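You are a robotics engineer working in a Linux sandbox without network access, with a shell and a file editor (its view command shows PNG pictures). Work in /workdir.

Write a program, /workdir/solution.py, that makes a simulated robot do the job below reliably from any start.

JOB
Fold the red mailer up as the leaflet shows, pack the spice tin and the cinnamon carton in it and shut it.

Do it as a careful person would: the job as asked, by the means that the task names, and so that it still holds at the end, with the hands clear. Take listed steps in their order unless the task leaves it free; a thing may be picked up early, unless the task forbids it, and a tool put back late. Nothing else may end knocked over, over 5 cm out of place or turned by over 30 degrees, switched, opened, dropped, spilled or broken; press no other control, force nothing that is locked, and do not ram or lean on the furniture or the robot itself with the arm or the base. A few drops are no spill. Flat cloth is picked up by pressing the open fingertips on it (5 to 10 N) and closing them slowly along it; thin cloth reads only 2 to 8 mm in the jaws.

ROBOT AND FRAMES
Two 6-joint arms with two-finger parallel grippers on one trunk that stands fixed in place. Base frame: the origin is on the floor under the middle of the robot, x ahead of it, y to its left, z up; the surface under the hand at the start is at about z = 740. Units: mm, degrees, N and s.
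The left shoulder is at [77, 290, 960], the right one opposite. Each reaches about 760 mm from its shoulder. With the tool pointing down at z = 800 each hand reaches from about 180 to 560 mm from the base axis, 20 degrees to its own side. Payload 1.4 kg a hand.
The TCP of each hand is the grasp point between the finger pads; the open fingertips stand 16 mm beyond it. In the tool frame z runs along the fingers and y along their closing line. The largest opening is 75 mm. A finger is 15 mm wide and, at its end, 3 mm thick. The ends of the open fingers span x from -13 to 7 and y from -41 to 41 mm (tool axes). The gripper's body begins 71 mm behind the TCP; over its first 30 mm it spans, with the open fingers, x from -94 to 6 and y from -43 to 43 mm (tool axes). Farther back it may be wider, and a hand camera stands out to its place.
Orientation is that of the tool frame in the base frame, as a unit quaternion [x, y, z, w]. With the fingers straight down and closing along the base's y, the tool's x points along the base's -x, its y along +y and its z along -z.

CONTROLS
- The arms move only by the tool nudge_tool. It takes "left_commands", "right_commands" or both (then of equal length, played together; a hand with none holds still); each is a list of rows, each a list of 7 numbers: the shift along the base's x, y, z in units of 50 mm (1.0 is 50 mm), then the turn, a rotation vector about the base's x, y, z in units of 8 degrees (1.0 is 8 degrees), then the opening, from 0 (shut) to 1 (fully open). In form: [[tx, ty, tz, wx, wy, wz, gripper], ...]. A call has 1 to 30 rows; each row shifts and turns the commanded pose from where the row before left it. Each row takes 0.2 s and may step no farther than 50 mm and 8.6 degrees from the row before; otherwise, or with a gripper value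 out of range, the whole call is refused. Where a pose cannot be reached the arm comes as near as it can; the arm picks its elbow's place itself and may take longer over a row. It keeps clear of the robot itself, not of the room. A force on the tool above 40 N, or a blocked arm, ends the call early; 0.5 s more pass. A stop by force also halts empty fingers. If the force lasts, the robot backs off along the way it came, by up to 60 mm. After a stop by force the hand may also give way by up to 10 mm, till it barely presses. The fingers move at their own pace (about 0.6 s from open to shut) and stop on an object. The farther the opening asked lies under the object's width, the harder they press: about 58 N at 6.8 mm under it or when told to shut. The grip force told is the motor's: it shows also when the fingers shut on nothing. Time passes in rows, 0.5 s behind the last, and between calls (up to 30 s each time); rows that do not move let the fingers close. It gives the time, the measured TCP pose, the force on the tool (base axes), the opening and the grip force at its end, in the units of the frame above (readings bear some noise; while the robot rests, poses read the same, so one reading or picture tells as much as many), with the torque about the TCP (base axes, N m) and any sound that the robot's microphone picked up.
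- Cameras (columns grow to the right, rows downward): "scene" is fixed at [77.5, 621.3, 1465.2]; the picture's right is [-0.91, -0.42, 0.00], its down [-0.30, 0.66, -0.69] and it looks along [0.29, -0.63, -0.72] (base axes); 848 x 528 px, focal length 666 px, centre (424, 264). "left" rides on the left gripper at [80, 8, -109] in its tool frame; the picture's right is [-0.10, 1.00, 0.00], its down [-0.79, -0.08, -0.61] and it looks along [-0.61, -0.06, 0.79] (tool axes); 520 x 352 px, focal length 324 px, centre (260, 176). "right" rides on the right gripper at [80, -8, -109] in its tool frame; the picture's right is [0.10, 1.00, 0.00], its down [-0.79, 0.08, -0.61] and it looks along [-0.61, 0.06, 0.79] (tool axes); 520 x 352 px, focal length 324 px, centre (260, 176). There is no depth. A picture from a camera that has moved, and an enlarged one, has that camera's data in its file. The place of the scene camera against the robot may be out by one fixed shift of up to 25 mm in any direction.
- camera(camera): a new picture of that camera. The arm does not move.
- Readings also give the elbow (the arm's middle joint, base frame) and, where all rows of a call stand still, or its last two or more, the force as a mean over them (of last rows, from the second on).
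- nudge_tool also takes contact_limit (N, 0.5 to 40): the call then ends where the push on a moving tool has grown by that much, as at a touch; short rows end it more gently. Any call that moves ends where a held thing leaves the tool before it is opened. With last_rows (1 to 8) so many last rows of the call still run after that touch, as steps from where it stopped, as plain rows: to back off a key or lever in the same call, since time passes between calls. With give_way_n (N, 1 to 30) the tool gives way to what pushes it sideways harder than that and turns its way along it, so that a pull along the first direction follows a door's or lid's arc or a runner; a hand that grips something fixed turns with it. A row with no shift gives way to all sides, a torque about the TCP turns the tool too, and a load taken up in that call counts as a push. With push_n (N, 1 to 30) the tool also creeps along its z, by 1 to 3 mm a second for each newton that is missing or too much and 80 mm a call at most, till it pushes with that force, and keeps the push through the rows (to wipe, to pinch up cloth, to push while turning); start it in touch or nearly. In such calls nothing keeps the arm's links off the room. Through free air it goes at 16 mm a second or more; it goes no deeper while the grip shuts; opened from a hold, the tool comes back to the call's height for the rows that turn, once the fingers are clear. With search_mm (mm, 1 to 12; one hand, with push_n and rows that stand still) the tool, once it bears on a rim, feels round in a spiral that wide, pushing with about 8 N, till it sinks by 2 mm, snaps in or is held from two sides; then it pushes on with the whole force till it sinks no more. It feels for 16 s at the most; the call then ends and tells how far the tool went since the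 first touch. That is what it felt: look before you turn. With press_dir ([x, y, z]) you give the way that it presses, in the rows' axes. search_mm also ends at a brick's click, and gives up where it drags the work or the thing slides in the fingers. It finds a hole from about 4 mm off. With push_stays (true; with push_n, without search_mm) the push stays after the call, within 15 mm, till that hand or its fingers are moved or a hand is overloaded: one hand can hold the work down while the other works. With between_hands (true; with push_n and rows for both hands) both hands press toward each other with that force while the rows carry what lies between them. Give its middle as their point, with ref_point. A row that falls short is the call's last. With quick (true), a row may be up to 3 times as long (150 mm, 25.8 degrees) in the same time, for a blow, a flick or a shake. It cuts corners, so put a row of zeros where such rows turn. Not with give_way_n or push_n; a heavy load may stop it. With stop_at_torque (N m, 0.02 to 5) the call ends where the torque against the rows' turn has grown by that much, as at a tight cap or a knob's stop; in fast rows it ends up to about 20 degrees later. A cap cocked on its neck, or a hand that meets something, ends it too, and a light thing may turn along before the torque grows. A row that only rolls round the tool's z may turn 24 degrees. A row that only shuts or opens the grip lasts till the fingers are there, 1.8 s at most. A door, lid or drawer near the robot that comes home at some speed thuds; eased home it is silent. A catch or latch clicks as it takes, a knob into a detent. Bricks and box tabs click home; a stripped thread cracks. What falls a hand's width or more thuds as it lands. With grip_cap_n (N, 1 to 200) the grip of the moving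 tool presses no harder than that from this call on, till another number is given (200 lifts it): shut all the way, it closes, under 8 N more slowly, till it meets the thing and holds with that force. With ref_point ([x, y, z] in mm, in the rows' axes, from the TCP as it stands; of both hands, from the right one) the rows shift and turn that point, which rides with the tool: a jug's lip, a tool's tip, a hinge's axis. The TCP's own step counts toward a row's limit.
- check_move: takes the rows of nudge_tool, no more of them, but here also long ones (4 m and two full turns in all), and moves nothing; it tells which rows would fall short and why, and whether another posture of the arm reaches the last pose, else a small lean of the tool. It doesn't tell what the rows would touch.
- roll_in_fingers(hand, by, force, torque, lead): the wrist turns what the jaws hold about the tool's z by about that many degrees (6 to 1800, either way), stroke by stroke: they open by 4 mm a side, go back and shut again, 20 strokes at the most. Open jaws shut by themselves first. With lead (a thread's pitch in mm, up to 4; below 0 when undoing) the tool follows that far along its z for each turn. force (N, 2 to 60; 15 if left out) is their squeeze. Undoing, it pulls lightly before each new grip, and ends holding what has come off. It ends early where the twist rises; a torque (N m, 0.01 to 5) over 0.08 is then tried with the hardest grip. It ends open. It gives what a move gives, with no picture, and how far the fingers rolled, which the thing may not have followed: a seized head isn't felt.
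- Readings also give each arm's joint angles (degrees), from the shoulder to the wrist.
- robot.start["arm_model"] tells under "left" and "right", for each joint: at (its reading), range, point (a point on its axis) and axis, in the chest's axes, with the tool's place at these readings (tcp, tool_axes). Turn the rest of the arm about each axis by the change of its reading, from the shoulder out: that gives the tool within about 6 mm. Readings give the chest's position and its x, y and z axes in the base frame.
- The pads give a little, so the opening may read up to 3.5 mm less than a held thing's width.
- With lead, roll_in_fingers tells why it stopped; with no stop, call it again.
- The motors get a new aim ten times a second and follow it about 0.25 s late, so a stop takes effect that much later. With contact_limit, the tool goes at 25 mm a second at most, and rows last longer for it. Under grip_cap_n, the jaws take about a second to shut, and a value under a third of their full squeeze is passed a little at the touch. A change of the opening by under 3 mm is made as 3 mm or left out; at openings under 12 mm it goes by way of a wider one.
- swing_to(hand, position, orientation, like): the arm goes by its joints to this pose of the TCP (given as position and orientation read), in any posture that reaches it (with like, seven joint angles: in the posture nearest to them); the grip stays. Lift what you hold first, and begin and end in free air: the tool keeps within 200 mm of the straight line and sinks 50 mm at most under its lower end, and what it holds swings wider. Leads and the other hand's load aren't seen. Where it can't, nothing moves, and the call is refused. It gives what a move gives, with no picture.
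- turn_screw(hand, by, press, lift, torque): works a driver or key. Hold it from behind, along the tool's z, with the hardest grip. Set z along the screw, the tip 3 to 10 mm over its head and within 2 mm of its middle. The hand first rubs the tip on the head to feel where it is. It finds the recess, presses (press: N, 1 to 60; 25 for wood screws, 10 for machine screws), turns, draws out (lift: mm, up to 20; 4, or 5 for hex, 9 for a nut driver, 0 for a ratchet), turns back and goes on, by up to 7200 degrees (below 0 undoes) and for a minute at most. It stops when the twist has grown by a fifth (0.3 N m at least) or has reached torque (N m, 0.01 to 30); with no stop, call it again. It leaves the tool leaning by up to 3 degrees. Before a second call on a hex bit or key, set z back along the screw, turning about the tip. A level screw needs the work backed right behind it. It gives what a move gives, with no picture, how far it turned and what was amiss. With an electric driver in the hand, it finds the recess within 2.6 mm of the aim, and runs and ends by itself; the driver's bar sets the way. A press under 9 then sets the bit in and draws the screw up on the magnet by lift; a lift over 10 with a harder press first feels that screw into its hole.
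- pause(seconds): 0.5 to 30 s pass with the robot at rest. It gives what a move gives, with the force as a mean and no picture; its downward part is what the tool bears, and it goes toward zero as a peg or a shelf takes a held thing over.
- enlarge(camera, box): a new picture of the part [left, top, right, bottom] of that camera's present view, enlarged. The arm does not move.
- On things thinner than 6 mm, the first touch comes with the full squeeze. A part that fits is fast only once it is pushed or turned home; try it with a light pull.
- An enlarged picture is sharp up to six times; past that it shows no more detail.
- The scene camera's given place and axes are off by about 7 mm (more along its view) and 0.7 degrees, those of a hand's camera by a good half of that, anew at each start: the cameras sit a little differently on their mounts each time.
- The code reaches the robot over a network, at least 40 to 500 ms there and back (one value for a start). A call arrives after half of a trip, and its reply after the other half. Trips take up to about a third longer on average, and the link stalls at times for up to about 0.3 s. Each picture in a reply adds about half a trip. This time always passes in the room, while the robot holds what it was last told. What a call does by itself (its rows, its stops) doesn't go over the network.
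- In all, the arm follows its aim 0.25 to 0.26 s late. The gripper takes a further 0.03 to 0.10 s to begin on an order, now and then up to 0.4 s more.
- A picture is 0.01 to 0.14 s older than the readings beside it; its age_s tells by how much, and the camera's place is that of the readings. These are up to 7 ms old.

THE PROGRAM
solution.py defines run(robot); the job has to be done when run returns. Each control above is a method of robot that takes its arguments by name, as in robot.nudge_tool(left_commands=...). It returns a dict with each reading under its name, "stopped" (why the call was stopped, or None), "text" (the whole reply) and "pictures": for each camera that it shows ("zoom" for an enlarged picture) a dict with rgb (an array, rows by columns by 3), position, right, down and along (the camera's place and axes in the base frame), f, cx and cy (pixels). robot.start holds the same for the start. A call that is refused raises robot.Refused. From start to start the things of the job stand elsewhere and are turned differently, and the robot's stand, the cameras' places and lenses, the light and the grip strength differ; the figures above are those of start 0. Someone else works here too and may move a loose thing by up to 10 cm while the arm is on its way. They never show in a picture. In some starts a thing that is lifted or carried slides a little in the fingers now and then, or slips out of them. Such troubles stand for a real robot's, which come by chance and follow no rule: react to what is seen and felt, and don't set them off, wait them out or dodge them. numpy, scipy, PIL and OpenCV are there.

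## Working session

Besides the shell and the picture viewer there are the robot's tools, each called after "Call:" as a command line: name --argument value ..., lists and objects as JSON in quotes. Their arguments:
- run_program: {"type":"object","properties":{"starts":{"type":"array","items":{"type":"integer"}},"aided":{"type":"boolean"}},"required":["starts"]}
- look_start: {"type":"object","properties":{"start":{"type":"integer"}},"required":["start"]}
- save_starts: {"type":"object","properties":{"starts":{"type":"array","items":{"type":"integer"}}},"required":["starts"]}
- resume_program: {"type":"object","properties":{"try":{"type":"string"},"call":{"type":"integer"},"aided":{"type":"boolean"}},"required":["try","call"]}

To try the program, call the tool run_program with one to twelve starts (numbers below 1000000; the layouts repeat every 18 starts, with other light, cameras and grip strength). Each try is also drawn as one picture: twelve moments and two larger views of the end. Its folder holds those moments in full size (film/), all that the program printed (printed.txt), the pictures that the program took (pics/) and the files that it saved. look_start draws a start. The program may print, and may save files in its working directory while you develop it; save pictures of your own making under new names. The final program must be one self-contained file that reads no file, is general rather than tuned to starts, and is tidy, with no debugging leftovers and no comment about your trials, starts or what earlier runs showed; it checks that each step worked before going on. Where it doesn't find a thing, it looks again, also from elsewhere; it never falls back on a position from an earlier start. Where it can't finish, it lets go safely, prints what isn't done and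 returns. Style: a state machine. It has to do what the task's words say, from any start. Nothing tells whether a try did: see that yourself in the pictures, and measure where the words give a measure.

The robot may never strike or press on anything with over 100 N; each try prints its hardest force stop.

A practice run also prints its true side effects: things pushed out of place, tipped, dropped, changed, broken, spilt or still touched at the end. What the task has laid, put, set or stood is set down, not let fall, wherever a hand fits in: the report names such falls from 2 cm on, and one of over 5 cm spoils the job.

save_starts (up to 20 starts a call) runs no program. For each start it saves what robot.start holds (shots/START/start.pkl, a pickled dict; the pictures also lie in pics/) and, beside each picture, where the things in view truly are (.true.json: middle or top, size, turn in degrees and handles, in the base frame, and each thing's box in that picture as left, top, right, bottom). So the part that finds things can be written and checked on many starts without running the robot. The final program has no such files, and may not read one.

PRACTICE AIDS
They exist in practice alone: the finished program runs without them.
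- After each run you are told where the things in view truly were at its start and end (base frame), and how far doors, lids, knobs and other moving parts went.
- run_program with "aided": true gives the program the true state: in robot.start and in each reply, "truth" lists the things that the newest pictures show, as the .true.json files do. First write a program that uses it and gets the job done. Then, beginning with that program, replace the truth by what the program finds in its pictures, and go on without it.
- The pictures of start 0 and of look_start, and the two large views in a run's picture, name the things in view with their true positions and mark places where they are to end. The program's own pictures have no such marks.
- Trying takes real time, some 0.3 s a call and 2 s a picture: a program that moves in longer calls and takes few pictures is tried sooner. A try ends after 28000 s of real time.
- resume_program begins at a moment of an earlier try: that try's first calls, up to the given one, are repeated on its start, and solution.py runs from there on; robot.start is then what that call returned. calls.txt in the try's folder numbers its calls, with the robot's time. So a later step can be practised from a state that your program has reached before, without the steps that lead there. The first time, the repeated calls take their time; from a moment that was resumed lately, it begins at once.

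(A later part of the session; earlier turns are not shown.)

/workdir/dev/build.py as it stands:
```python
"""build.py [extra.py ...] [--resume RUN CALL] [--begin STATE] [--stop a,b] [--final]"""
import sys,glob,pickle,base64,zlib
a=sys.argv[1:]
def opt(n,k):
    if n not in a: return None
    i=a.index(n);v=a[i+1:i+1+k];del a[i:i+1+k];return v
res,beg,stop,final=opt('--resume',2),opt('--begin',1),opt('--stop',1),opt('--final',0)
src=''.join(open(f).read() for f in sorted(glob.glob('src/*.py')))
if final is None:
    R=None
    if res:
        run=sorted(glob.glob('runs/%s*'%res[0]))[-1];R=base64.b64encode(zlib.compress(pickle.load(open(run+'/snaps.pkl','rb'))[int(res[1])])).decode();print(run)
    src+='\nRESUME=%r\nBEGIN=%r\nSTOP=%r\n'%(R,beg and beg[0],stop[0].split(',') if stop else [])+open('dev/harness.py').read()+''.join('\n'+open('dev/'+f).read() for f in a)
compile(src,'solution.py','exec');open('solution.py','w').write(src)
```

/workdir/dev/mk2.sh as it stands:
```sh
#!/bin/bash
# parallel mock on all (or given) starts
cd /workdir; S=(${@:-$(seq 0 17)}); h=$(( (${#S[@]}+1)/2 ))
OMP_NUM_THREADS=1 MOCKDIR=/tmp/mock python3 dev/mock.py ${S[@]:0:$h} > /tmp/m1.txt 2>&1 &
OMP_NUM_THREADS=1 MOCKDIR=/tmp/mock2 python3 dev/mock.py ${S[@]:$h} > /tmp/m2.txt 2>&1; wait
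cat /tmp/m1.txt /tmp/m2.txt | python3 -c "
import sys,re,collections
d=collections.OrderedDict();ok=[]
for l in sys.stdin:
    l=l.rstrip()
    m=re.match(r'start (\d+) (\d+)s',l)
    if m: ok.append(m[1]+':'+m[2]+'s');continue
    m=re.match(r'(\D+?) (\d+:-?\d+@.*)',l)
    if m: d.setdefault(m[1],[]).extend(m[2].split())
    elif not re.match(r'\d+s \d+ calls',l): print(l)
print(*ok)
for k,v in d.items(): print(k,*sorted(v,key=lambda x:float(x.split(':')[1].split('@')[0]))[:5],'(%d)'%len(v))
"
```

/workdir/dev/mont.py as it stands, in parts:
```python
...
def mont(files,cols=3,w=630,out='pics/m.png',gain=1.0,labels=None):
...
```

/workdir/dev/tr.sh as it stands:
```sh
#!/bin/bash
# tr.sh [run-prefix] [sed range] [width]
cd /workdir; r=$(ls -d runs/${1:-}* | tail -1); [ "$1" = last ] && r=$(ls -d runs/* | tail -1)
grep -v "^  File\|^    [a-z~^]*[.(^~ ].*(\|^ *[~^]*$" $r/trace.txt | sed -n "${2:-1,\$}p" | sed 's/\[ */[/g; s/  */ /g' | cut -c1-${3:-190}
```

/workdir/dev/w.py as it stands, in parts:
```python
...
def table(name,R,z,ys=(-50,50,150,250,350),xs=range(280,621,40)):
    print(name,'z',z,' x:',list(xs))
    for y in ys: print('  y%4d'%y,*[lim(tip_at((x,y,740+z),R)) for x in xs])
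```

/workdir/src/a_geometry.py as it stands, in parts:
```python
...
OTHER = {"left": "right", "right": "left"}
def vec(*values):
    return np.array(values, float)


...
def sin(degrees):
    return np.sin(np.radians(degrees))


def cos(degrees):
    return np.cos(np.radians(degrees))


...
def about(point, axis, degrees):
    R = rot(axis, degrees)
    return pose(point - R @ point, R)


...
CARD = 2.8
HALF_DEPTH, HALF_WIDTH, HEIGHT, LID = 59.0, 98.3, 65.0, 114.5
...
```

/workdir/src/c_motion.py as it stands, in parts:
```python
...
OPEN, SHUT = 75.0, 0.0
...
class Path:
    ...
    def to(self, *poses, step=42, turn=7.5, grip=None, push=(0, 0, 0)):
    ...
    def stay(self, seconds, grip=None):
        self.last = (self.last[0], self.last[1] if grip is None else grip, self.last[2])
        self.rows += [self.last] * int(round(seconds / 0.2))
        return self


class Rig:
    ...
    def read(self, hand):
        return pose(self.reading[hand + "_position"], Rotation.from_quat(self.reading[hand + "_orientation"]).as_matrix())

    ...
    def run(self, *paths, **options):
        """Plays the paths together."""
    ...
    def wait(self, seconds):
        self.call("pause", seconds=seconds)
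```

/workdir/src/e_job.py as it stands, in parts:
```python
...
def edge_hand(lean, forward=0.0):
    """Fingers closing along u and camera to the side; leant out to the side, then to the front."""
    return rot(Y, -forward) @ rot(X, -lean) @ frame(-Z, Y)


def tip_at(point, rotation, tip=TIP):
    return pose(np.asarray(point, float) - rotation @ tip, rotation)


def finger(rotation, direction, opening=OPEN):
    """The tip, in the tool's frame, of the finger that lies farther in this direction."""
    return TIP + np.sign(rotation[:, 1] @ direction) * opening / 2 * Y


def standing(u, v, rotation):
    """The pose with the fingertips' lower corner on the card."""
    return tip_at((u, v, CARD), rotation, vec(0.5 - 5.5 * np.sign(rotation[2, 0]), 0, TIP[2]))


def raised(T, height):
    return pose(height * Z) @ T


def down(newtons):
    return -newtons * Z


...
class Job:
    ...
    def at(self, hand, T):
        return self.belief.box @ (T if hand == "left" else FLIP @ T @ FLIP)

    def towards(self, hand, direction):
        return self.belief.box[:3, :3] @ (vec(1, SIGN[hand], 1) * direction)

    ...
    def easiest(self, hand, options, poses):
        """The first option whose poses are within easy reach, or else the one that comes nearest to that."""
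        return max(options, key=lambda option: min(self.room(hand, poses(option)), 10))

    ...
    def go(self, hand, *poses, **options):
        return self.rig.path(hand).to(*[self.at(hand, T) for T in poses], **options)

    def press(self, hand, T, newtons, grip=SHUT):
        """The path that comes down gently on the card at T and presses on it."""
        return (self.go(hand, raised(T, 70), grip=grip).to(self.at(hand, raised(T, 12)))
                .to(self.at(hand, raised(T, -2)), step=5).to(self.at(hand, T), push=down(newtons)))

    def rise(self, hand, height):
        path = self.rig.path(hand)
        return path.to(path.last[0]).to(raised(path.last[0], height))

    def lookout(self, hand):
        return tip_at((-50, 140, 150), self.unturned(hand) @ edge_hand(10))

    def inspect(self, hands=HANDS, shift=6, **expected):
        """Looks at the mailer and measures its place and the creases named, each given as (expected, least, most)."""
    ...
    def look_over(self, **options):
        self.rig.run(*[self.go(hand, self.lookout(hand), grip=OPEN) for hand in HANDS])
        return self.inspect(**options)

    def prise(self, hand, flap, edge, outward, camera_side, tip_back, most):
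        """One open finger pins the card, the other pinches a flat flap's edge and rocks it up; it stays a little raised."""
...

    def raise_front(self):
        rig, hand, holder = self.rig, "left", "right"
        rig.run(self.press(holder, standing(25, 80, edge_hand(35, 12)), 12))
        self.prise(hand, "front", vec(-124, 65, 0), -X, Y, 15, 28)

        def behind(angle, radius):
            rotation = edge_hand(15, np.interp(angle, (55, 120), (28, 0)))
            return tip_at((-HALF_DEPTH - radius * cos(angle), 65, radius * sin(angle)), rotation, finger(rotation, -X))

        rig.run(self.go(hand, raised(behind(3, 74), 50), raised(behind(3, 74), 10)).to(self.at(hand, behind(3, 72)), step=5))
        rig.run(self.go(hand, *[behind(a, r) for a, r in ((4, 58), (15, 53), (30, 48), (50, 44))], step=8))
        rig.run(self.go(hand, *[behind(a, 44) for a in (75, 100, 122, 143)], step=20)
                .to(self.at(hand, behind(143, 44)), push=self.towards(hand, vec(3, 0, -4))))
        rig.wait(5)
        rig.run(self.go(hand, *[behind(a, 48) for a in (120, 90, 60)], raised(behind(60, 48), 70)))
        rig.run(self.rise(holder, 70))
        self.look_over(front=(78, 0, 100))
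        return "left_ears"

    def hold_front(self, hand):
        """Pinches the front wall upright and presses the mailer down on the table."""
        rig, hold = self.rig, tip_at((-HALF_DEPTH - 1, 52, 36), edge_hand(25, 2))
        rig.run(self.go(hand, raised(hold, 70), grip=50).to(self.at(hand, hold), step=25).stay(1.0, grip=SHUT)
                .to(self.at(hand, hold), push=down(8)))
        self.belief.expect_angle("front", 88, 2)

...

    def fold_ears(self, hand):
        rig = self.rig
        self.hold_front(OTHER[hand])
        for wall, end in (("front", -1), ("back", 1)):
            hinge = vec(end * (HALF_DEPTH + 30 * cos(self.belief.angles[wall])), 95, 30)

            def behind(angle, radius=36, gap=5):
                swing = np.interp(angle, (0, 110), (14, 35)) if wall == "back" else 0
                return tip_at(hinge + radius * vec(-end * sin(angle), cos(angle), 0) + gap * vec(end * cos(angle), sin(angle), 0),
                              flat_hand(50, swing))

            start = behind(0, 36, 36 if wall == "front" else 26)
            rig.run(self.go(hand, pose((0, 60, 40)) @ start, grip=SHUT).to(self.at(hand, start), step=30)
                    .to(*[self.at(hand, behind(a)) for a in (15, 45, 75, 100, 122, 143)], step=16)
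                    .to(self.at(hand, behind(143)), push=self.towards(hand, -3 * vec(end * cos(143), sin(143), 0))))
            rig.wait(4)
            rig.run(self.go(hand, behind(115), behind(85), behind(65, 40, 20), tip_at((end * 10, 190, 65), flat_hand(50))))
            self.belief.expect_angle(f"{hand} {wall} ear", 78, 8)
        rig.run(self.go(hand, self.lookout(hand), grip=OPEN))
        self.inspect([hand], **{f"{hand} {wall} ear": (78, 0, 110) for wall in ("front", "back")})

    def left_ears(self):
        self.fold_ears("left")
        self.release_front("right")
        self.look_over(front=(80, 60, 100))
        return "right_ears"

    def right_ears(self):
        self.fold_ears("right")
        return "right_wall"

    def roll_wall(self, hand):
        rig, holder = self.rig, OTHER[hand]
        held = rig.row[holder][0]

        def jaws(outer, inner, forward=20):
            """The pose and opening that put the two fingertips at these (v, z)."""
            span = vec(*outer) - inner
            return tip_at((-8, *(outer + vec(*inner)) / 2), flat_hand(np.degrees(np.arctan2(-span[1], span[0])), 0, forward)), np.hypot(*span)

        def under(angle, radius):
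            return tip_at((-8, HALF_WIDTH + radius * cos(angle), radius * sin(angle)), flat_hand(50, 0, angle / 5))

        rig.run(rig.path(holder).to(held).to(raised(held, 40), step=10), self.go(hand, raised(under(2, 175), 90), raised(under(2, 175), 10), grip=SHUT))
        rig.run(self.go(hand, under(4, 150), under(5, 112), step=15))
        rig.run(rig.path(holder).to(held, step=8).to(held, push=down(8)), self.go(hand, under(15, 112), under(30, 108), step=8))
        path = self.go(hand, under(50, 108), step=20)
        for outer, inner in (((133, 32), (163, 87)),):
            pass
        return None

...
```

View /workdir/runs/023_start0/film.png

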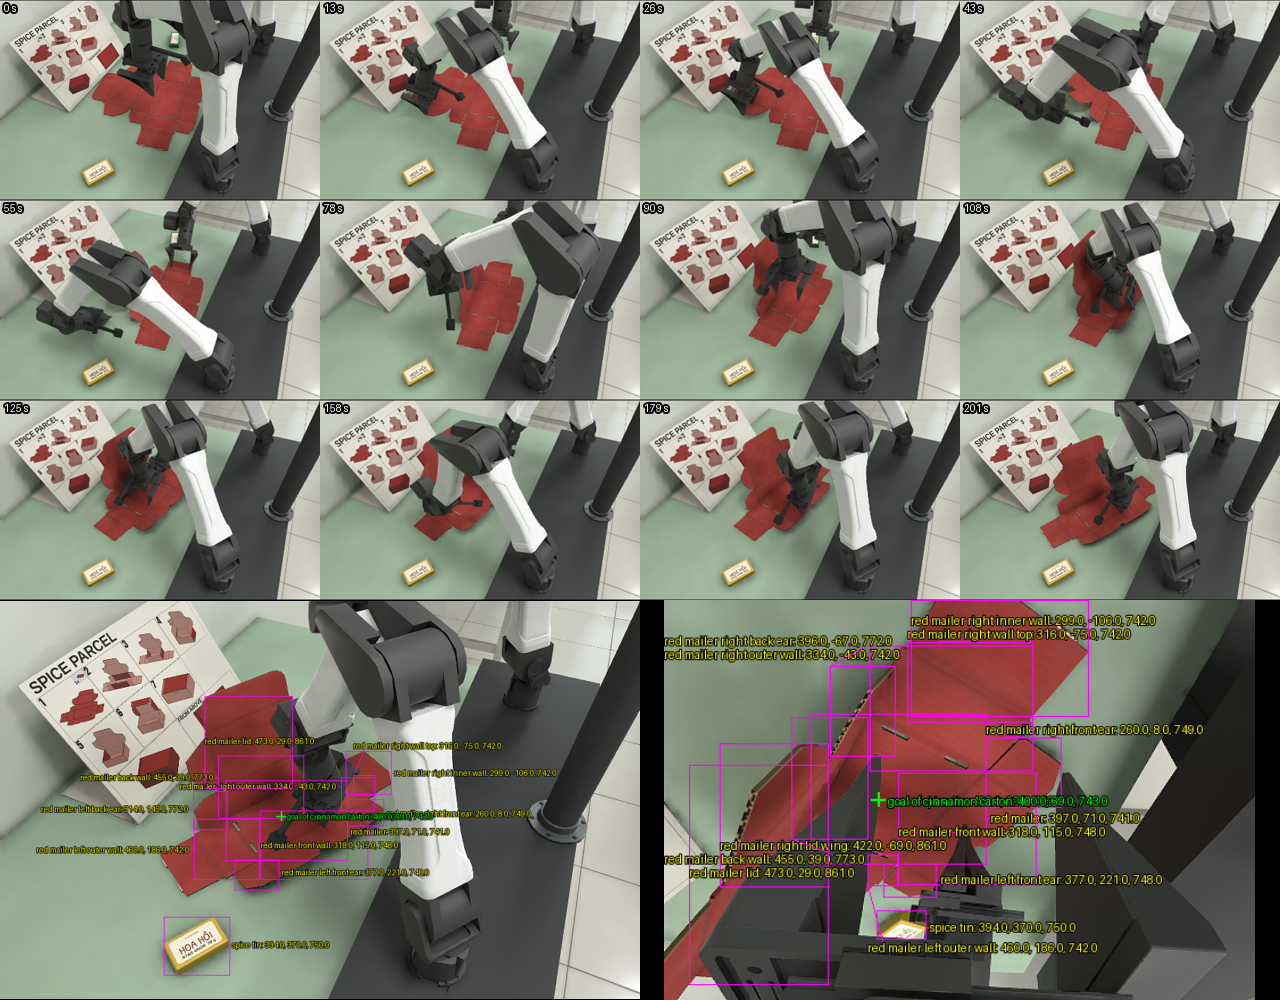

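```bash
cd /workdir && dev/tr.sh 023_start13 '1,$' 170 | grep -v "camera\|try_run" | sed -n '5,48p'; python3 - <<'E'
s=open('src/e_job.py').read()
a=s.index("    def raise_front(self):");b=s.index("    def hold_front(self")
s=s[:a]+'''    def raise_front(self):
        rig, hand, holder = self.rig, "left", "right"
        rig.run(self.press(holder, standing(10, 52, edge_hand(40)), 24))
        self.prise(hand, "front", vec(-124, 55, 0), -X, Y, 20, 28)

        def behind(angle, radius):
            rotation = edge_hand(25, np.interp(angle, (55, 120), (30, 0)))
            return tip_at((-HALF_DEPTH - radius * cos(angle), 55, radius * sin(angle)), rotation, finger(rotation, -X))

        rig.run(self.go(hand, raised(behind(4, 74), 50), raised(behind(4, 74), 10)).to(self.at(hand, behind(4, 72)), step=5))
        rig.run(self.go(hand, behind(5, 58), step=8).to(self.at(hand, behind(18, 56)), step=8, push=2 * Z)
                .to(*[self.at(hand, behind(a, r)) for a, r in ((35, 53), (55, 50))], step=8, push=self.towards(hand, vec(2, 0, 2))))
        rig.run(self.go(hand, *[behind(a, 48) for a in (75, 100, 122, 143)], step=20)
                .to(self.at(hand, behind(143, 46)), push=self.towards(hand, vec(3, 0, -4))))
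        rig.wait(5)
        rig.run(self.go(hand, *[behind(a, 48) for a in (120, 90, 60)], raised(behind(60, 48), 70)))
        rig.run(self.rise(holder, 70))
        self.look_over(front=(78, 0, 100))
        return "left_ears"

'''+s[b:]
open('src/e_job.py','w').write(s)
E
python3 dev/build.py --stop left_ears && dev/mk2.sh 0 13 && python3 dev/build.py --resume 023_start0 39 --stop right_wall
```

```text
 fit 1.00/254 [462.3 40.4 -12.1] 
--- prise_wing @4
--- draw_near @4
 5 12.3 draw_near l:[-48 57 -1] lag[-6 -3 66] F[6 1 2] w0 r:[-58 -80 7] lag[4 5 58] F[2 1 0] w0 [436 42 741 -14 t0] 
 6 13.9 draw_near l:[-52 56 66] lag[-2 -2 -1] F[-1 0 -2] w0 r:[-54 -75 65] lag[0 0 0] F[-1 0 -1] w0 [430 41 741 -13 t0] 
 7 15.3 look_over l:[-48 140 150] lag[-2 0 0] F[0 1 -1] w75 r:[-49 -141 148] lag[-1 1 2] F[0 0 -1] w74 [430 41 741 -13 t0] 
 fit 0.99/157 [430.5 47.5 -13.5] 
 fit 0.99/128 [428. 42.6 -13.4] 
--- prise_wing @9
--- draw_near @9
 10 21.3 draw_near l:[-54 54 68] lag[0 -1 -3] F[2 1 -1] w0 r:[-52 -77 63] lag[-2 1 2] F[0 -1 -2] w0 [400 41 742 -13 t0] 
 11 22.8 look_over l:[-52 142 148] lag[2 -2 2] F[0 1 -2] w74 r:[-50 -141 149] lag[0 1 1] F[1 1 -1] w75 [400 41 742 -13 t0] 
 fit 1.00/153 [400.6 44.4 -12.8] 
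 fit 0.98/117 [398.7 43. -12.9] 
--- prise_wing @13
--- draw_near @13
 14 28.6 draw_near l:[-53 54 64] lag[0 -1 1] F[0 1 -2] w0 r:[-50 -75 65] lag[-3 -1 -1] F[0 1 -3] w0 [369 40 742 -12 t0] 
 15 30.0 look_over l:[-50 142 152] lag[0 -2 -2] F[-3 1 -3] w75 r:[-49 -140 150] lag[-1 0 0] F[-1 -1 -2] w74 [369 40 742 -12 t0] 
 fit 0.99/155 [368. 42.7 -12.6] 
 fit 0.98/118 [367.2 42.2 -12.6] 
--- prise_wing @17
--- draw_near @17
 18 35.9 draw_near l:[-52 55 65] lag[-2 -1 0] F[4 -1 -1] w0 r:[-53 -76 66] lag[-1 0 -1] F[0 0 -3] w0 [335 39 742 -12 t0] 
 19 37.4 look_over l:[-50 138 150] lag[0 2 0] F[-1 0 -3] w75 r:[-49 -142 150] lag[-1 2 0] F[0 -3 -2] w74 [335 39 742 -12 t0] 
 fit 0.99/149 [333.2 42.6 -12.5] 
 fit 0.98/120 [332.6 42. -12.5] 
--- prise_wing @21
 22 38.8 prise_wing l:[-11 129 149] lag[1 1 1] F[1 -1 0] w75 r:[-8 -131 151] lag[-2 1 -1] F[-2 -2 -1] w74 [335 39 742 -12 t0] 
 23 42.5 prise r:[193 -112 62] lag[1 0 2] F[-5 -3 1] w74 [335 39 742 -12 t0] 
 fit 1.00/55 [335.9 37.9 -13.2] 
 25 43.7 prise r:[195 -110 14] lag[-2 -2 0] F[3 3 0] w74 [335 39 742 -12 t0] 
 30 56.6 prise r:[193 -113 61] lag[0 1 4] F[6 5 -1] w75 [336 37 742 -13 t0] RLW=6
 fit 1.00/51 [335.8 35.9 -14. ] rw=6
 32 57.9 prise r:[196 -111 17] lag[-3 -1 -2] F[-1 1 2] w75 [336 37 742 -13 t0] RLW=6
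 37 70.9 prise r:[194 -112 61] lag[0 1 3] F[1 2 0] w75 [337 36 742 -13 t0] RLW=7
 fit 1.00/52 [337. 34.9 -14.3] rw=7
--- raise_back @38
 39 74.2 raise_back l:[-27 52 3] lag[3 -1 2] F[1 0 13] w0 r:[194 -135 46] lag[-2 1 -1] F[0 1 2] w75 [337 36 741 -13 t0] RLW=7
 40 77.0 raise_back r:[194 -86 32] lag[-2 6 4] F[-6 -3 2] w75 [338 37 741 -12 t0] BW=2 RLW=19
 41 79.2 raise_back r:[174 -73 82] lag[-6 10 14] F[6 0 -4] w75 [339 37 742 -12 t0] BW=16 lid=8 RLW=36
 42 83.0 raise_back r:[50 -73 152] lag[-17 10 6] F[4 -3 1] w75 [339 37 741 -12 t0] BW=83 lid=7 RLW=29
 43 85.5 raise_back r:[162 -149 106] lag[-2 1 2] F[3 1 -2] w75 [339 37 741 -12 t0] BW=37 RLW=16
 44 87.4 raise_back l:[-24 50 64] lag[0 2 1] F[2 1 -2] w0 r:[92 -190 149] lag[-2 0 1] F[3 0 0] w75 [339 37 741 -12 t0] BW=37 RLW=16
 45 91.2 look_over l:[-51 139 150] lag[1 1 0] F[1 -1 -2] w75 r:[-50 -141 148] lag[0 1 2] F[-1 -1 -2] w75 [339 37 741 -12 t0] BW=37 RLW=16
0:122s 13:155s
prise_wing/prise/try_run left reach 0:7@11 (1)
raise_front/prise hands 0:11@48 13:12@65 (2)
raise_front/prise/try_run hands 0:11@45 13:12@62 (2)
prise_wing/prise/try_run right reach 13:12@28 (1)
runs/023_start0
```

```bash
cd /workdir && sed -i 's/standing(10, 52, edge_hand(40)), 24/standing(10, 58, edge_hand(40)), 24/; s/vec(-124, 55, 0), -X, Y, 20, 28/vec(-124, 60, 0), -X, Y, 20, 28/; s/radius \* cos(angle), 55, radius/radius * cos(angle), 58, radius/' src/e_job.py && python3 dev/build.py --resume 023_start0 39 --stop right_wall
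```

```text
runs/023_start0
```

Call:
resume_program --try "023_start0" --call 39 --aided true

```text
start 0: the program ran to its end; ended at 202 s after 41 calls; force stops 0; side effects: none; picture: runs/024_start0/film.png
truly, at the start (base frame, mm): red mailer middle [329.0, -13.0, 741.0], turned -80.0 degrees; spice tin middle [394.0, 370.0, 750.0], turned -121.0 degrees; red mailer inside top [333.0, -12.0, 743.0], turned -80.0 degrees; cinnamon carton middle [460.0, -387.0, 750.0], turned -71.0 degrees; red mailer left outer wall middle [307.0, 116.0, 741.0], turned to -0.0 degrees (shut 90.0, open 0.0); red mailer left wall top middle [301.0, 152.0, 741.0], turned to 0.0 degrees (shut 90.0, open 0.0); red mailer left inner wall middle [295.0, 186.0, 741.0], turned to 0.0 degrees (shut 90.0, open 0.0); red mailer left back ear middle [398.0, 122.0, 741.0], turned to 0.0 degrees (shut 90.0, open 0.0); red mailer left front ear middle [220.0, 92.0, 741.0], turned to -0.0 degrees (shut 90.0, open 0.0); red mailer right outer wall middle [351.0, -142.0, 741.0], turned to -0.0 degrees (shut 90.0, open 0.0); red mailer right front ear middle [260.0, -148.0, 741.0], turned to -0.0 degrees (shut 90.0, open 0.0); red mailer right wall top middle [357.0, -177.0, 741.0], turned to 0.0 degrees (shut 90.0, open 0.0); red mailer right inner wall middle [363.0, -212.0, 741.0], turned to 0.0 degrees (shut 90.0, open 0.0); red mailer front wall middle [239.0, -28.0, 741.0], turned to 0.0 degrees (shut 90.0, open 0.0); red mailer back wall middle [420.0, 2.0, 741.0], turned to -0.0 degrees (shut 90.0, open 0.0); red mailer right back ear middle [438.0, -117.0, 741.0], turned to 0.0 degrees (shut 90.0, open 0.0)
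truly, at the end (base frame, mm): red mailer middle [386.0, 63.0, 741.0], turned -117.0 degrees; spice tin middle [394.0, 370.0, 750.0], turned -121.0 degrees; red mailer inside top [390.0, 61.0, 743.0], turned -117.0 degrees; cinnamon carton middle [460.0, -387.0, 750.0], turned -71.0 degrees; red mailer front wall middle [306.0, 104.0, 749.0], turned to 12.9 degrees (shut 90.0, open 0.0); red mailer right front ear middle [252.0, -5.0, 749.0], turned to 1.1 degrees (shut 90.0, open 0.0); red mailer right lid wing middle [420.0, -78.0, 860.0], turned to -6.8 degrees (shut 90.0, open 0.0); red mailer right outer wall middle [328.0, -54.0, 742.0], turned to 0.1 degrees (shut 90.0, open 0.0); red mailer back wall middle [447.0, 33.0, 773.0], turned to 74.8 degrees (shut 90.0, open 0.0); red mailer left front ear middle [361.0, 211.0, 748.0], turned to 0.0 degrees (shut 90.0, open 0.0); red mailer right back ear middle [391.0, -75.0, 772.0], turned to 1.4 degrees (shut 90.0, open 0.0); red mailer right inner wall middle [296.0, -118.0, 742.0], turned to 0.6 degrees (shut 90.0, open 0.0); red mailer right wall top middle [312.0, -86.0, 742.0], turned to -0.5 degrees (shut 90.0, open 0.0); red mailer left outer wall middle [445.0, 180.0, 742.0], turned to 0.1 degrees (shut 90.0, open 0.0); red mailer lid middle [468.0, 22.0, 860.0], turned to 0.4 degrees (shut 90.0, open 0.0); red mailer left back ear middle [502.0, 141.0, 771.0], turned to -1.5 degrees (shut 90.0, open 0.0)
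truly, parts that move: red mailer left outer wall turns from 90 (shut) to 0 (open) degrees: -0 at the start, -0 to 0.3 on the way, 0.1 at the end; red mailer left wall top turns from 90 (shut) to 0 (open) degrees: 0 at the start, 0 to 0.1 on the way, 0 at the end; red mailer left inner wall turns from 90 (shut) to 0 (open) degrees: 0 at the start, -0.1 to 0 on the way, -0.1 at the end; red mailer left back ear turns from 90 (shut) to 0 (open) degrees: 0 at the start, -7.1 to 0.1 on the way, -1.5 at the end; red mailer left front ear turns from 90 (shut) to 0 (open) degrees: -0 at the start, -0 to -0 on the way, 0 at the end; red mailer right outer wall turns from 90 (shut) to 0 (open) degrees: -0 at the start, -0.1 to 0.5 on the way, 0.1 at the end; red mailer right front ear turns from 90 (shut) to 0 (open) degrees: -0 at the start, -0 to 1.3 on the way, 1.1 at the end; red mailer right wall top turns from 90 (shut) to 0 (open) degrees: 0 at the start, -0.8 to 0 on the way, -0.5 at the end
```

```bash
cd /workdir && dev/tr.sh last '1,$' 200 | grep -v "camera"
```

```text
--- raise_front @39
 40 94.5 raise_front r:[7 -57 4] lag[3 2 2] F[-3 -2 25] w0 [390 5 741 -1 t0] BW=78 LLW=20 RLW=-7
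 41 96.0 prise l:[-92 56 67] lag[-1 0 -3] F[1 0 3] w74 [390 5 741 -1 t0] BW=78 LLW=20 RLW=-7
 fit 0.99/82 [388. -4.9 -0.8] b=78 lw=22
 43 97.6 prise l:[-92 56 17] lag[0 0 -2] F[1 0 1] w74 [390 5 741 -1 t0] BW=78 LLW=20 RLW=-7
 44 101.8 try_run l:[-86 57 17] lag[0 -1 -1] F[-4 1 12] w63 [390 5 741 -1 t0] BW=78 FW=22 LLW=20 RLW=-7
 45 103.5 try_run l:[-95 56 13] lag[2 0 -3] F[1 -1 7] w74 [390 5 741 -1 t0] BW=78 FW=5 LLW=20 RLW=-7
 46 108.0 try_run l:[-84 57 21] lag[0 0 -2] F[-3 1 12] w60 [390 5 741 -1 t0] BW=78 FW=34 LLW=20 RLW=-7
 47 109.7 try_run l:[-95 55 16] lag[3 1 -3] F[3 -3 6] w75 [390 5 741 -1 t0] BW=78 FW=11 LLW=20 RLW=-7
 48 111.5 prise l:[-93 56 64] lag[0 0 0] F[4 -2 -1] w75 [390 5 741 -1 t0] BW=78 FW=11 LLW=20 RLW=-7
 fit 0.92/78 [388.2 -4.9 -0.7] f=11 b=78 lw=22
 50 114.5 raise_front l:[-99 60 23] lag[1 -2 0] F[-1 -1 2] w75 [390 5 741 -1 t0] BW=78 FW=11 LLW=20 RLW=-7
 51 117.2 raise_front l:[-68 65 49] lag[12 -7 11] F[-5 0 -5] w75 [397 7 741 -4 t0] BW=77 FW=32 LLW=20 RLW=-7
 52 119.8 raise_front l:[23 61 24] lag[-8 -3 4] F[-2 0 2] w75 [406 9 741 -9 t0] BW=75 FW=14 LLW=20 RLW=-7
 53 125.5 pause [406 9 741 -9 t0] BW=75 FW=14 LLW=20 RLW=-7
 54 127.8 raise_front l:[-48 58 129] lag[-2 0 0] F[0 -1 -3] w75 [406 9 741 -9 t0] BW=75 FW=14 LLW=20 RLW=-7
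 55 130.2 raise_front r:[14 -49 76] lag[-4 -2 -1] F[1 0 -3] w0 [406 9 741 -9 t0] BW=75 FW=14 LLW=20 RLW=-7
 56 132.1 look_over l:[-49 141 149] lag[-1 -1 1] F[-4 2 -2] w75 r:[-46 -140 147] lag[-4 0 3] F[2 0 -1] w75 [406 9 741 -9 t0] BW=75 FW=14 LLW=20 RLW=-7
 fit 0.42/57 [387.1 0. -4.2] f=57 b=78 lw=22
 fit 0.20/27 [389.7 -1.2 -4.3] f=55 b=78 lw=22
--- left_ears @58
 59 137.2 hold_front r:[-74 -68 18] lag[14 16 18] F[-1 -1 1] w0 [406 9 741 -9 t0] BW=75 FW=14 LLW=20 RLW=-7
 60 143.3 fold_ears l:[-45 65 28] lag[11 4 2] F[2 -1 -2] w0 [406 9 741 -9 t0] BW=75 FW=14 LLW=20 RLW=-7
 61 148.1 pause [406 9 741 -9 t0] BW=75 FW=14 LLW=20 RLW=-7
 62 149.8 fold_ears l:[-7 191 67] lag[-3 -1 -2] F[-5 -1 1] w0 [406 9 741 -9 t0] BW=75 FW=14 LLW=20 RLW=-7
 63 154.2 fold_ears l:[50 68 39] lag[-11 1 -9] F[2 0 0] w0 [406 1 741 -11 t0] BW=74 FW=14 LLW=20 RLW=-7
 64 158.9 pause [406 1 741 -11 t0] BW=74 FW=14 LLW=20 RLW=-7
 65 161.1 fold_ears l:[12 189 66] lag[-2 1 -1] F[-5 -1 1] w0 [406 1 741 -11 t0] BW=74 FW=14 LLW=20 RLW=-7
 66 164.5 fold_ears l:[-49 141 148] lag[-1 -1 2] F[4 -2 0] w75 [406 1 741 -11 t0] BW=74 FW=14 LLW=20 RLW=-7
 fit 0.28/33 [377.8 -1.9 -2.2] f=85 b=78 lfe=-2 lw=23
 68 167.4 release_front r:[-51 -48 103] lag[1 -1 3] F[1 0 -3] w45 [406 1 741 -11 t0] BW=74 FW=14 LLW=20 RLW=-7
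 69 168.7 look_over l:[-49 140 148] lag[-1 0 2] F[3 -1 0] w75 r:[-51 -141 147] lag[1 1 3] F[-2 -1 -2] w75 [406 1 741 -11 t0] BW=74 FW=14 LLW=20 RLW=-7
 fit 0.34/49 [379.3 -1. -4.5] f=68 b=78 lfe=4 lw=22
 fit 0.11/14 [379.8 -0.6 -4.7] f=67 b=78 lfe=4 lw=22
--- right_ears @71
 72 173.8 hold_front l:[-78 63 19] lag[18 -11 17] F[0 -2 0] w0 [405 1 741 -11 t0] BW=74 FW=13 LLW=20 RLW=-7
 73 180.2 fold_ears r:[-44 -68 29] lag[10 -1 1] F[3 -1 -2] w0 [405 1 741 -11 t0] BW=74 FW=13 LLW=20 RLW=-7
 74 184.9 pause [405 1 741 -11 t0] BW=74 FW=13 LLW=20 RLW=-7
 75 186.7 fold_ears r:[-10 -191 66] lag[0 1 -1] F[-1 1 -2] w0 [405 1 741 -11 t0] BW=74 FW=13 LLW=20 RLW=-7
 76 190.9 fold_ears r:[49 -69 35] lag[-9 0 -5] F[-3 -2 0] w0 [389 61 741 -25 t0] BW=75 FW=13 LLW=20 RLW=-7
 77 195.6 pause [389 62 742 -25 t0] BW=75 FW=13 LLW=20 RLW=-7
 78 197.7 fold_ears r:[10 -190 66] lag[0 0 -1] F[-2 1 1] w0 [386 63 741 -27 t0] BW=75 FW=13 LLW=20 RLW=-7
 79 201.3 fold_ears r:[-50 -140 148] lag[0 0 2] F[0 0 -1] w75 [386 63 741 -27 t0] BW=75 FW=13 LLW=20 RLW=-7
 fit 0.11/12 [378.6 -3.2 -3.9] f=88 b=78 lfe=4 lw=22 rbe=76
--- end @80ls: cannot access 'runs/last*': No such file or directory
```

```bash
cd /workdir && sed -i 's/r=$(ls -d runs\/${1:-}\* | tail -1); \[ "$1" = last \] && r=$(ls -d runs\/\* | tail -1)/[ "$1" = last ] \&\& r=$(ls -d runs\/* | tail -1) || r=$(ls -d runs\/${1:-}* | tail -1)/' dev/tr.sh && python3 - <<'E'
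s=open('src/e_job.py').read()
a=s.index("    def raise_front(self):");b=s.index("    def fold_ears(self")
s=s[:a]+'''    def raise_front(self):
        rig, hand, holder = self.rig, "left", "right"
        rig.run(self.press(holder, standing(-15, 58, edge_hand(40)), 24))
        self.prise(hand, "front", vec(-124, 60, 0), -X, Y, 20, 28)
        rotation = self.easiest(hand, [edge_hand(25, forward) for forward in (42, 36, 30)],
                                lambda R: [tip_at((-134, 58, 5), R, finger(R, -X))])

        def behind(angle, radius):
            return tip_at((-HALF_DEPTH - radius * cos(angle), 58, radius * sin(angle)), rotation, finger(rotation, -X))

        path = self.go(hand, raised(behind(4, 74), 50), raised(behind(4, 74), 10)).to(self.at(hand, behind(4, 72)), step=5)
        path.to(self.at(hand, behind(5, 56)), step=8)
        for angle in (18, 35, 52, 70):
            path.to(self.at(hand, behind(angle, 53)), step=6, push=self.towards(hand, 6 * vec(sin(angle + 5), 0, cos(angle + 5))))
        rig.run(path.stay(2))
        rig.run(self.go(hand, behind(45, 55), front_hold(55, 26), grip=62, step=15))
        rig.run(rig.path(hand).stay(1.0, grip=SHUT))
        rig.run(self.rise(holder, 90))
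        rig.run(self.go(hand, *[front_hold(a, 26) for a in (75, 95, 122)], push=down(10)), self.go(holder, self.lookout(holder), grip=OPEN))
        rig.wait(5)
        rig.run(self.go(hand, front_hold(90, 26), push=down(15)))
        self.inspect([holder], 10, front=(90, 70, 110))
        return "right_ears"

    def hold_front(self, hand):
        """Pinches the front wall upright and presses the mailer down on the table."""
        rig, hold = self.rig, front_hold(90, 26)
        rig.run(self.go(hand, raised(hold, 80), grip=40).to(self.at(hand, hold), step=25).stay(1.0, grip=SHUT)
                .to(self.at(hand, hold), push=down(15)))

    def release_front(self, hand):
        path = self.rig.path(hand)
        self.rig.run(path.to(path.last[0]).stay(0.6, grip=40).to(raised(path.last[0], 80)))

'''+s[b:]
s=s.replace("        self.hold_front(OTHER[hand])\n","")
a=s.index("    def left_ears(self):");b=s.index("    def roll_wall(self")
s=s[:a]+'''    def right_ears(self):
        self.fold_ears("right")
        return "left_ears"

    def left_ears(self):
        self.hold_front("right")
        self.release_front("left")
        self.fold_ears("left")
        return "left_wall"

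'''+s[b:]
s=s.replace('''def raised(T, height):''','''def front_hold(angle, radius):
    """The pose that pinches the front wall, standing at this angle, with the fingertips this far from its crease."""
    return about(vec(-HALF_DEPTH, 0, CARD / 2), Y, angle - 90) @ tip_at((-HALF_DEPTH, 58, radius), edge_hand(30))


def raised(T, height):''')
open('src/e_job.py','w').write(s)
E
python3 dev/build.py --stop left_wall && dev/mk2.sh 0 13 && python3 dev/build.py --resume 023_start0 39 --stop left_wall
```

```text
0:185s 13:218s
prise_wing/prise/try_run left reach 0:7@11 (1)
raise_front/prise hands 0:19@48 13:19@65 (2)
raise_front/prise/try_run hands 0:20@44 13:20@63 (2)
left_ears/hold_front hands 13:23@84 0:24@67 (2)
left_ears/release_front hands 13:23@85 0:24@68 (2)
prise_wing/prise/try_run right reach 13:12@28 (1)
runs/023_start0
```

Call:
resume_program --try "023_start0" --call 39 --aided true

```text
start 0: the program ran to its end; ended at 124 s after 14 calls; force stops 1, the hardest at 40 N; side effects: parcel is still touched; parcel front is still touched; picture: runs/025_start0/film.png
truly, at the start (base frame, mm): red mailer middle [329.0, -13.0, 741.0], turned -80.0 degrees; spice tin middle [394.0, 370.0, 750.0], turned -121.0 degrees; red mailer inside top [333.0, -12.0, 743.0], turned -80.0 degrees; cinnamon carton middle [460.0, -387.0, 750.0], turned -71.0 degrees; red mailer left outer wall middle [307.0, 116.0, 741.0], turned to -0.0 degrees (shut 90.0, open 0.0); red mailer left wall top middle [301.0, 152.0, 741.0], turned to 0.0 degrees (shut 90.0, open 0.0); red mailer left inner wall middle [295.0, 186.0, 741.0], turned to 0.0 degrees (shut 90.0, open 0.0); red mailer left back ear middle [398.0, 122.0, 741.0], turned to 0.0 degrees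 (shut 90.0, open 0.0); red mailer left front ear middle [220.0, 92.0, 741.0], turned to -0.0 degrees (shut 90.0, open 0.0); red mailer right outer wall middle [351.0, -142.0, 741.0], turned to -0.0 degrees (shut 90.0, open 0.0); red mailer right front ear middle [260.0, -148.0, 741.0], turned to -0.0 degrees (shut 90.0, open 0.0); red mailer right wall top middle [357.0, -177.0, 741.0], turned to 0.0 degrees (shut 90.0, open 0.0); red mailer right inner wall middle [363.0, -212.0, 741.0], turned to 0.0 degrees (shut 90.0, open 0.0); red mailer front wall middle [239.0, -28.0, 741.0], turned to 0.0 degrees (shut 90.0, open 0.0); red mailer back wall middle [420.0, 2.0, 741.0], turned to -0.0 degrees (shut 90.0, open 0.0); red mailer right back ear middle [438.0, -117.0, 741.0], turned to 0.0 degrees (shut 90.0, open 0.0)
truly, at the end (base frame, mm): red mailer middle [399.0, 5.0, 743.0], turned -93.0 degrees; spice tin middle [394.0, 370.0, 750.0], turned -121.0 degrees; red mailer inside top [403.0, 5.0, 744.0], turned -93.0 degrees; cinnamon carton middle [460.0, -387.0, 750.0], turned -71.0 degrees; red mailer front wall middle [321.0, 10.0, 769.0], turned to 51.5 degrees (shut 90.0, open 0.0); red mailer left front ear middle [328.0, 131.0, 768.0], turned to 0.0 degrees (shut 90.0, open 0.0); red mailer right outer wall middle [392.0, -125.0, 744.0], turned to 0.6 degrees (shut 90.0, open 0.0); red mailer right front ear middle [315.0, -111.0, 770.0], turned to 1.2 degrees (shut 90.0, open 0.0); red mailer back wall middle [466.0, 2.0, 774.0], turned to 76.4 degrees (shut 90.0, open 0.0); red mailer right back ear middle [460.0, -119.0, 773.0], turned to -0.7 degrees (shut 90.0, open 0.0); red mailer right wall top middle [390.0, -161.0, 745.0], turned to -0.5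 degrees (shut 90.0, open 0.0); red mailer left outer wall middle [406.0, 136.0, 742.0], turned to 0.5 degrees (shut 90.0, open 0.0); red mailer right inner wall middle [388.0, -196.0, 746.0], turned to 0.6 degrees (shut 90.0, open 0.0); red mailer left wall top middle [408.0, 172.0, 742.0], turned to 0.0 degrees (shut 90.0, open 0.0); red mailer right lid wing middle [485.0, -109.0, 862.0], turned to -6.9 degrees (shut 90.0, open 0.0); red mailer lid middle [488.0, 2.0, 861.0], turned to 0.7 degrees (shut 90.0, open 0.0)
truly, parts that move: red mailer left outer wall turns from 90 (shut) to 0 (open) degrees: -0 at the start, -0 to 0.5 on the way, 0.5 at the end; red mailer left wall top turns from 90 (shut) to 0 (open) degrees: 0 at the start, 0 to 0.1 on the way, 0 at the end; red mailer left inner wall turns from 90 (shut) to 0 (open) degrees: 0 at the start, -0.1 to 0 on the way, -0.1 at the end; red mailer left back ear turns from 90 (shut) to 0 (open) degrees: 0 at the start, -0.7 to 0 on the way, -0.7 at the end; red mailer left front ear turns from 90 (shut) to 0 (open) degrees: -0 at the start, -0 to -0 on the way, 0 at the end; red mailer right outer wall turns from 90 (shut) to 0 (open) degrees: -0 at the start, -0 to 0.6 on the way, 0.6 at the end; red mailer right front ear turns from 90 (shut) to 0 (open) degrees: -0 at the start, -0 to 1.3 on the way, 1.2 at the end; red mailer right wall top turns from 90 (shut) to 0 (open) degrees: 0 at the start, -0.5 to 0 on the way, -0.5 at the end
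<run_path>.Snag: a move ended early: stopped in row 1 (right hand): the force on the tool passed its limit at 40 N (the readings are from after the stop); the c in ['step', 'raise_front', 'run']
```

```bash
cd /workdir && dev/tr.sh last '9,$' 200 | grep -v "camera"
```

```text
 46 108.1 try_run l:[-84 57 21] lag[0 0 -2] F[-5 1 12] w61 [391 5 741 -1 t0] BW=78 FW=31 LLW=20 RLW=-7
 47 110.0 try_run l:[-94 56 16] lag[3 1 -3] F[3 -3 6] w74 [391 5 741 -1 t0] BW=78 FW=8 LLW=20 RLW=-7
 48 111.9 prise l:[-91 55 64] lag[-1 1 0] F[2 -1 -2] w75 [391 5 741 -1 t0] BW=78 FW=8 LLW=20 RLW=-7
 fit 0.96/77 [388.4 -4.2 -0.8] f=8 b=78 lw=22
 50 119.1 raise_front l:[-45 63 69] lag[0 -5 0] F[-5 1 -4] w75 [395 6 741 -3 t0] BW=77 FW=62 LLW=20 RLW=-7
 51 120.7 raise_front l:[-44 63 69] lag[-1 -5 0] F[-8 4 -1] w75 [396 6 741 -3 t0] BW=77 FW=63 LLW=20 RLW=-7
 52 122.4 raise_front l:[-74 58 22] lag[1 0 0] F[0 0 2] w62 [397 6 741 -4 t0] BW=77 FW=33 LLW=20 RLW=-7
 53 123.7 raise_front l:[-68 57 27] lag[-6 1 -6] F[0 0 1] w2 <stopped:stopped in row 1 (right hand): the force on the tool passed its limit at 40> [399 5 743 -3 t1] BW=76 FW=52 LLW=20 RLW=-7
Traceback (most recent call last):
<run_path>.Snag: a move ended early: stopped in row 1 (right hand): the force on the tool passed its limit at 40 N (the readings are from after the stop); the commanded pose is now the measured one
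--- end @53
```

```bash
cd /workdir && python3 - <<'E'
s=open('src/e_job.py').read()
s=s.replace('''        rig.run(rig.path(hand).stay(1.0, grip=SHUT))
        rig.run(self.rise(holder, 90))
''','''        rig.run(self.rise(holder, 90))
        rig.run(self.go(hand, front_hold(55, 26), push=down(4)).stay(1.0, grip=SHUT))
''')
open('src/e_job.py','w').write(s)
E
python3 dev/build.py --resume 023_start0 39 --stop left_wall
```

```text
runs/023_start0
```

Call:
resume_program --try "023_start0" --call 39 --aided true

```text
start 0: the program ran to its end; ended at 170 s after 28 calls; force stops 1, the hardest at 43 N; side effects: parcel front is still touched; picture: runs/026_start0/film.png
truly, at the start (base frame, mm): red mailer middle [329.0, -13.0, 741.0], turned -80.0 degrees; spice tin middle [394.0, 370.0, 750.0], turned -121.0 degrees; red mailer inside top [333.0, -12.0, 743.0], turned -80.0 degrees; cinnamon carton middle [460.0, -387.0, 750.0], turned -71.0 degrees; red mailer left outer wall middle [307.0, 116.0, 741.0], turned to -0.0 degrees (shut 90.0, open 0.0); red mailer left wall top middle [301.0, 152.0, 741.0], turned to 0.0 degrees (shut 90.0, open 0.0); red mailer left inner wall middle [295.0, 186.0, 741.0], turned to 0.0 degrees (shut 90.0, open 0.0); red mailer left back ear middle [398.0, 122.0, 741.0], turned to 0.0 degrees (shut 90.0, open 0.0); red mailer left front ear middle [220.0, 92.0, 741.0], turned to -0.0 degrees (shut 90.0, open 0.0); red mailer right outer wall middle [351.0, -142.0, 741.0], turned to -0.0 degrees (shut 90.0, open 0.0); red mailer right front ear middle [260.0, -148.0, 741.0], turned to -0.0 degrees (shut 90.0, open 0.0); red mailer right wall top middle [357.0, -177.0, 741.0], turned to 0.0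 degrees (shut 90.0, open 0.0); red mailer right inner wall middle [363.0, -212.0, 741.0], turned to 0.0 degrees (shut 90.0, open 0.0); red mailer front wall middle [239.0, -28.0, 741.0], turned to 0.0 degrees (shut 90.0, open 0.0); red mailer back wall middle [420.0, 2.0, 741.0], turned to -0.0 degrees (shut 90.0, open 0.0); red mailer right back ear middle [438.0, -117.0, 741.0], turned to 0.0 degrees (shut 90.0, open 0.0)
truly, at the end (base frame, mm): red mailer middle [404.0, 6.0, 742.0], turned -90.0 degrees; spice tin middle [394.0, 370.0, 750.0], turned -121.0 degrees; red mailer inside top [408.0, 6.0, 743.0], turned -90.0 degrees; red mailer front wall middle [344.0, 5.0, 774.0], turned to 87.8 degrees (shut 90.0, open 0.0); red mailer left front ear middle [343.0, 127.0, 773.0], turned to 0.0 degrees (shut 90.0, open 0.0); red mailer right front ear middle [371.0, -92.0, 774.0], turned to 85.3 degrees (shut 90.0, open 0.0); red mailer left outer wall middle [403.0, 137.0, 742.0], turned to 0.6 degrees (shut 90.0, open 0.0); red mailer left wall top middle [403.0, 173.0, 742.0], turned to 0.0 degrees (shut 90.0, open 0.0); red mailer right outer wall middle [405.0, -125.0, 742.0], turned to 0.2 degrees (shut 90.0, open 0.0); red mailer back wall middle [471.0, 6.0, 773.0], turned to 77.0 degrees (shut 90.0, open 0.0); red mailer left back ear middle [470.0, 127.0, 772.0], turned to -0.7 degrees (shut 90.0, open 0.0); red mailer right back ear middle [456.0, -111.0, 775.0], turned to 34.4 degrees (shut 90.0, open 0.0); red mailer lid middle [491.0, 6.0, 861.0], turned to -0.4 degrees (shut 90.0, open 0.0); red mailer right wall top middle [405.0, -161.0, 742.0], turned to -0.5 degrees (shut 90.0, open 0.0); red mailer left inner wall middle [403.0, 208.0, 743.0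], turned to -0.1 degrees (shut 90.0, open 0.0); red mailer left lid wing middle [482.0, 116.0, 863.0], turned to 20.3 degrees (shut 90.0, open 0.0)
truly, parts that move: red mailer left outer wall turns from 90 (shut) to 0 (open) degrees: -0 at the start, -0 to 0.9 on the way, 0.6 at the end; red mailer left wall top turns from 90 (shut) to 0 (open) degrees: 0 at the start, 0 to 0.1 on the way, 0 at the end; red mailer left inner wall turns from 90 (shut) to 0 (open) degrees: 0 at the start, -0.1 to 0 on the way, -0.1 at the end; red mailer left back ear turns from 90 (shut) to 0 (open) degrees: 0 at the start, -0.7 to 0 on the way, -0.7 at the end; red mailer left front ear turns from 90 (shut) to 0 (open) degrees: -0 at the start, -0 to -0 on the way, 0 at the end; red mailer right outer wall turns from 90 (shut) to 0 (open) degrees: -0 at the start, -0 to 0.4 on the way, 0.2 at the end; red mailer right front ear turns from 90 (shut) to 0 (open) degrees: -0 at the start, -0 to 147.4 on the way, 85.3 at the end; red mailer right wall top turns from 90 (shut) to 0 (open) degrees: 0 at the start, -0.5 to 0 on the way, -0.5 at the end
<run_path>.Snag: a move ended early: stopped in row 16 (right hand): the force on the tool passed its limit at 43 N (the readings are from after the stop); the  in ['step', 'left_ears', 'hold_front', 'run']
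```

```bash
cd /workdir && dev/tr.sh last '14,$' 200 | grep -v "camera"
```

```text
 50 118.9 raise_front l:[-44 64 68] lag[-1 -6 0] F[-4 1 -4] w75 [396 6 741 -3 t0] BW=77 FW=62 LLW=20 RLW=-7
 51 120.5 raise_front l:[-44 64 68] lag[-1 -6 0] F[-4 1 -4] w75 [396 6 741 -3 t0] BW=77 FW=62 LLW=20 RLW=-7
 52 122.2 raise_front l:[-74 58 21] lag[1 0 0] F[-2 1 3] w62 [397 6 741 -4 t0] BW=77 FW=33 LLW=20 RLW=-7
 53 124.8 raise_front r:[-14 -52 94] lag[-1 1 1] F[1 -1 -3] w0 [397 6 741 -4 t0] BW=77 FW=33 LLW=20 RLW=-7
 54 127.2 raise_front l:[-71 57 22] lag[-2 1 -1] F[-1 0 3] w2 [398 5 741 0 t0] BW=75 FW=52 LLW=20 RLW=-7
 55 129.9 raise_front l:[-33 55 28] lag[-13 3 -6] F[-3 1 13] w2 r:[-49 -142 151] lag[-1 2 -1] F[1 0 -1] w75 [402 2 742 -1 t1] BW=64 FW=119 LLW=20 RLW=-7
 56 135.6 pause [402 2 742 -1 t0] BW=64 FW=119 LLW=20 RLW=-7
 57 137.4 raise_front l:[-50 56 29] lag[-9 2 -3] F[3 -3 16] w2 [402 2 742 0 t0] BW=64 FW=87 LLW=20 RLW=-7
 fit 0.21/26 [434.7 7.3 -10.1] f=73 b=78 lw=22
--- right_ears @58
 59 144.3 fold_ears r:[-46 -67 30] lag[4 -2 0] F[2 1 0] w0 [404 4 742 1 t0] BW=64 FW=87 LLW=20 RFE=147 RLW=-7
 60 149.1 pause [404 4 742 1 t0] BW=64 FW=87 LLW=20 RFE=147 RLW=-7
 61 150.8 fold_ears r:[-9 -189 65] lag[-1 -1 0] F[-2 1 -1] w0 [404 3 742 1 t0] BW=64 FW=87 LLW=20 RFE=85 RLW=-7
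 62 155.0 fold_ears r:[58 -88 27] lag[-19 19 3] F[-1 -8 2] w0 [408 9 742 4 t0] BW=82 FW=88 LLW=20 RBE=63 RFE=85 RLW=-7
 63 159.7 pause [408 9 742 4 t0] BW=82 FW=88 LLW=20 RBE=63 RFE=85 RLW=-7
 64 161.8 fold_ears r:[12 -191 66] lag[-2 1 -1] F[-2 1 0] w0 [403 5 742 0 t0] BW=78 FW=88 LLW=20 RBE=34 RFE=85 RLW=-7
 65 165.4 fold_ears r:[-48 -140 148] lag[-2 0 2] F[3 2 1] w75 [403 5 742 0 t0] BW=78 FW=88 LLW=20 RBE=34 RFE=85 RLW=-7
 fit 0.26/36 [428.5 10.8 -7.9] f=73 b=78 lw=22 rfe=17 rbe=75
--- left_ears @66
 67 170.2 hold_front r:[-82 -61 71] lag[23 3 -45] F[-1 -2 4] w0 <stopped:stopped in row 16 (right hand): the force on the tool passed its limit at 4> [404 6 742 0 t0] BW=77 FW=88 LLW=20 RBE=34 RFE=85 
Traceback (most recent call last):
<run_path>.Snag: a move ended early: stopped in row 16 (right hand): the force on the tool passed its limit at 43 N (the readings are from after the stop); the commanded pose is now the measured one
--- end @67
```

```bash
cd /workdir && ls runs/026_start0/*.jpg && python3 -c "
import sys;sys.path.insert(0,'dev');from mont import *
mont(['runs/026_start0/fit_058_right.jpg','runs/026_start0/fit_066_right.jpg','runs/023_start0/fit_039_left.jpg','runs/023_start0/fit_039_right.jpg'],2,600,gain=1.3)"
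```

```text
runs/026_start0/fit_042_left.jpg
runs/026_start0/fit_049_left.jpg
runs/026_start0/fit_058_right.jpg
runs/026_start0/fit_066_right.jpg
```

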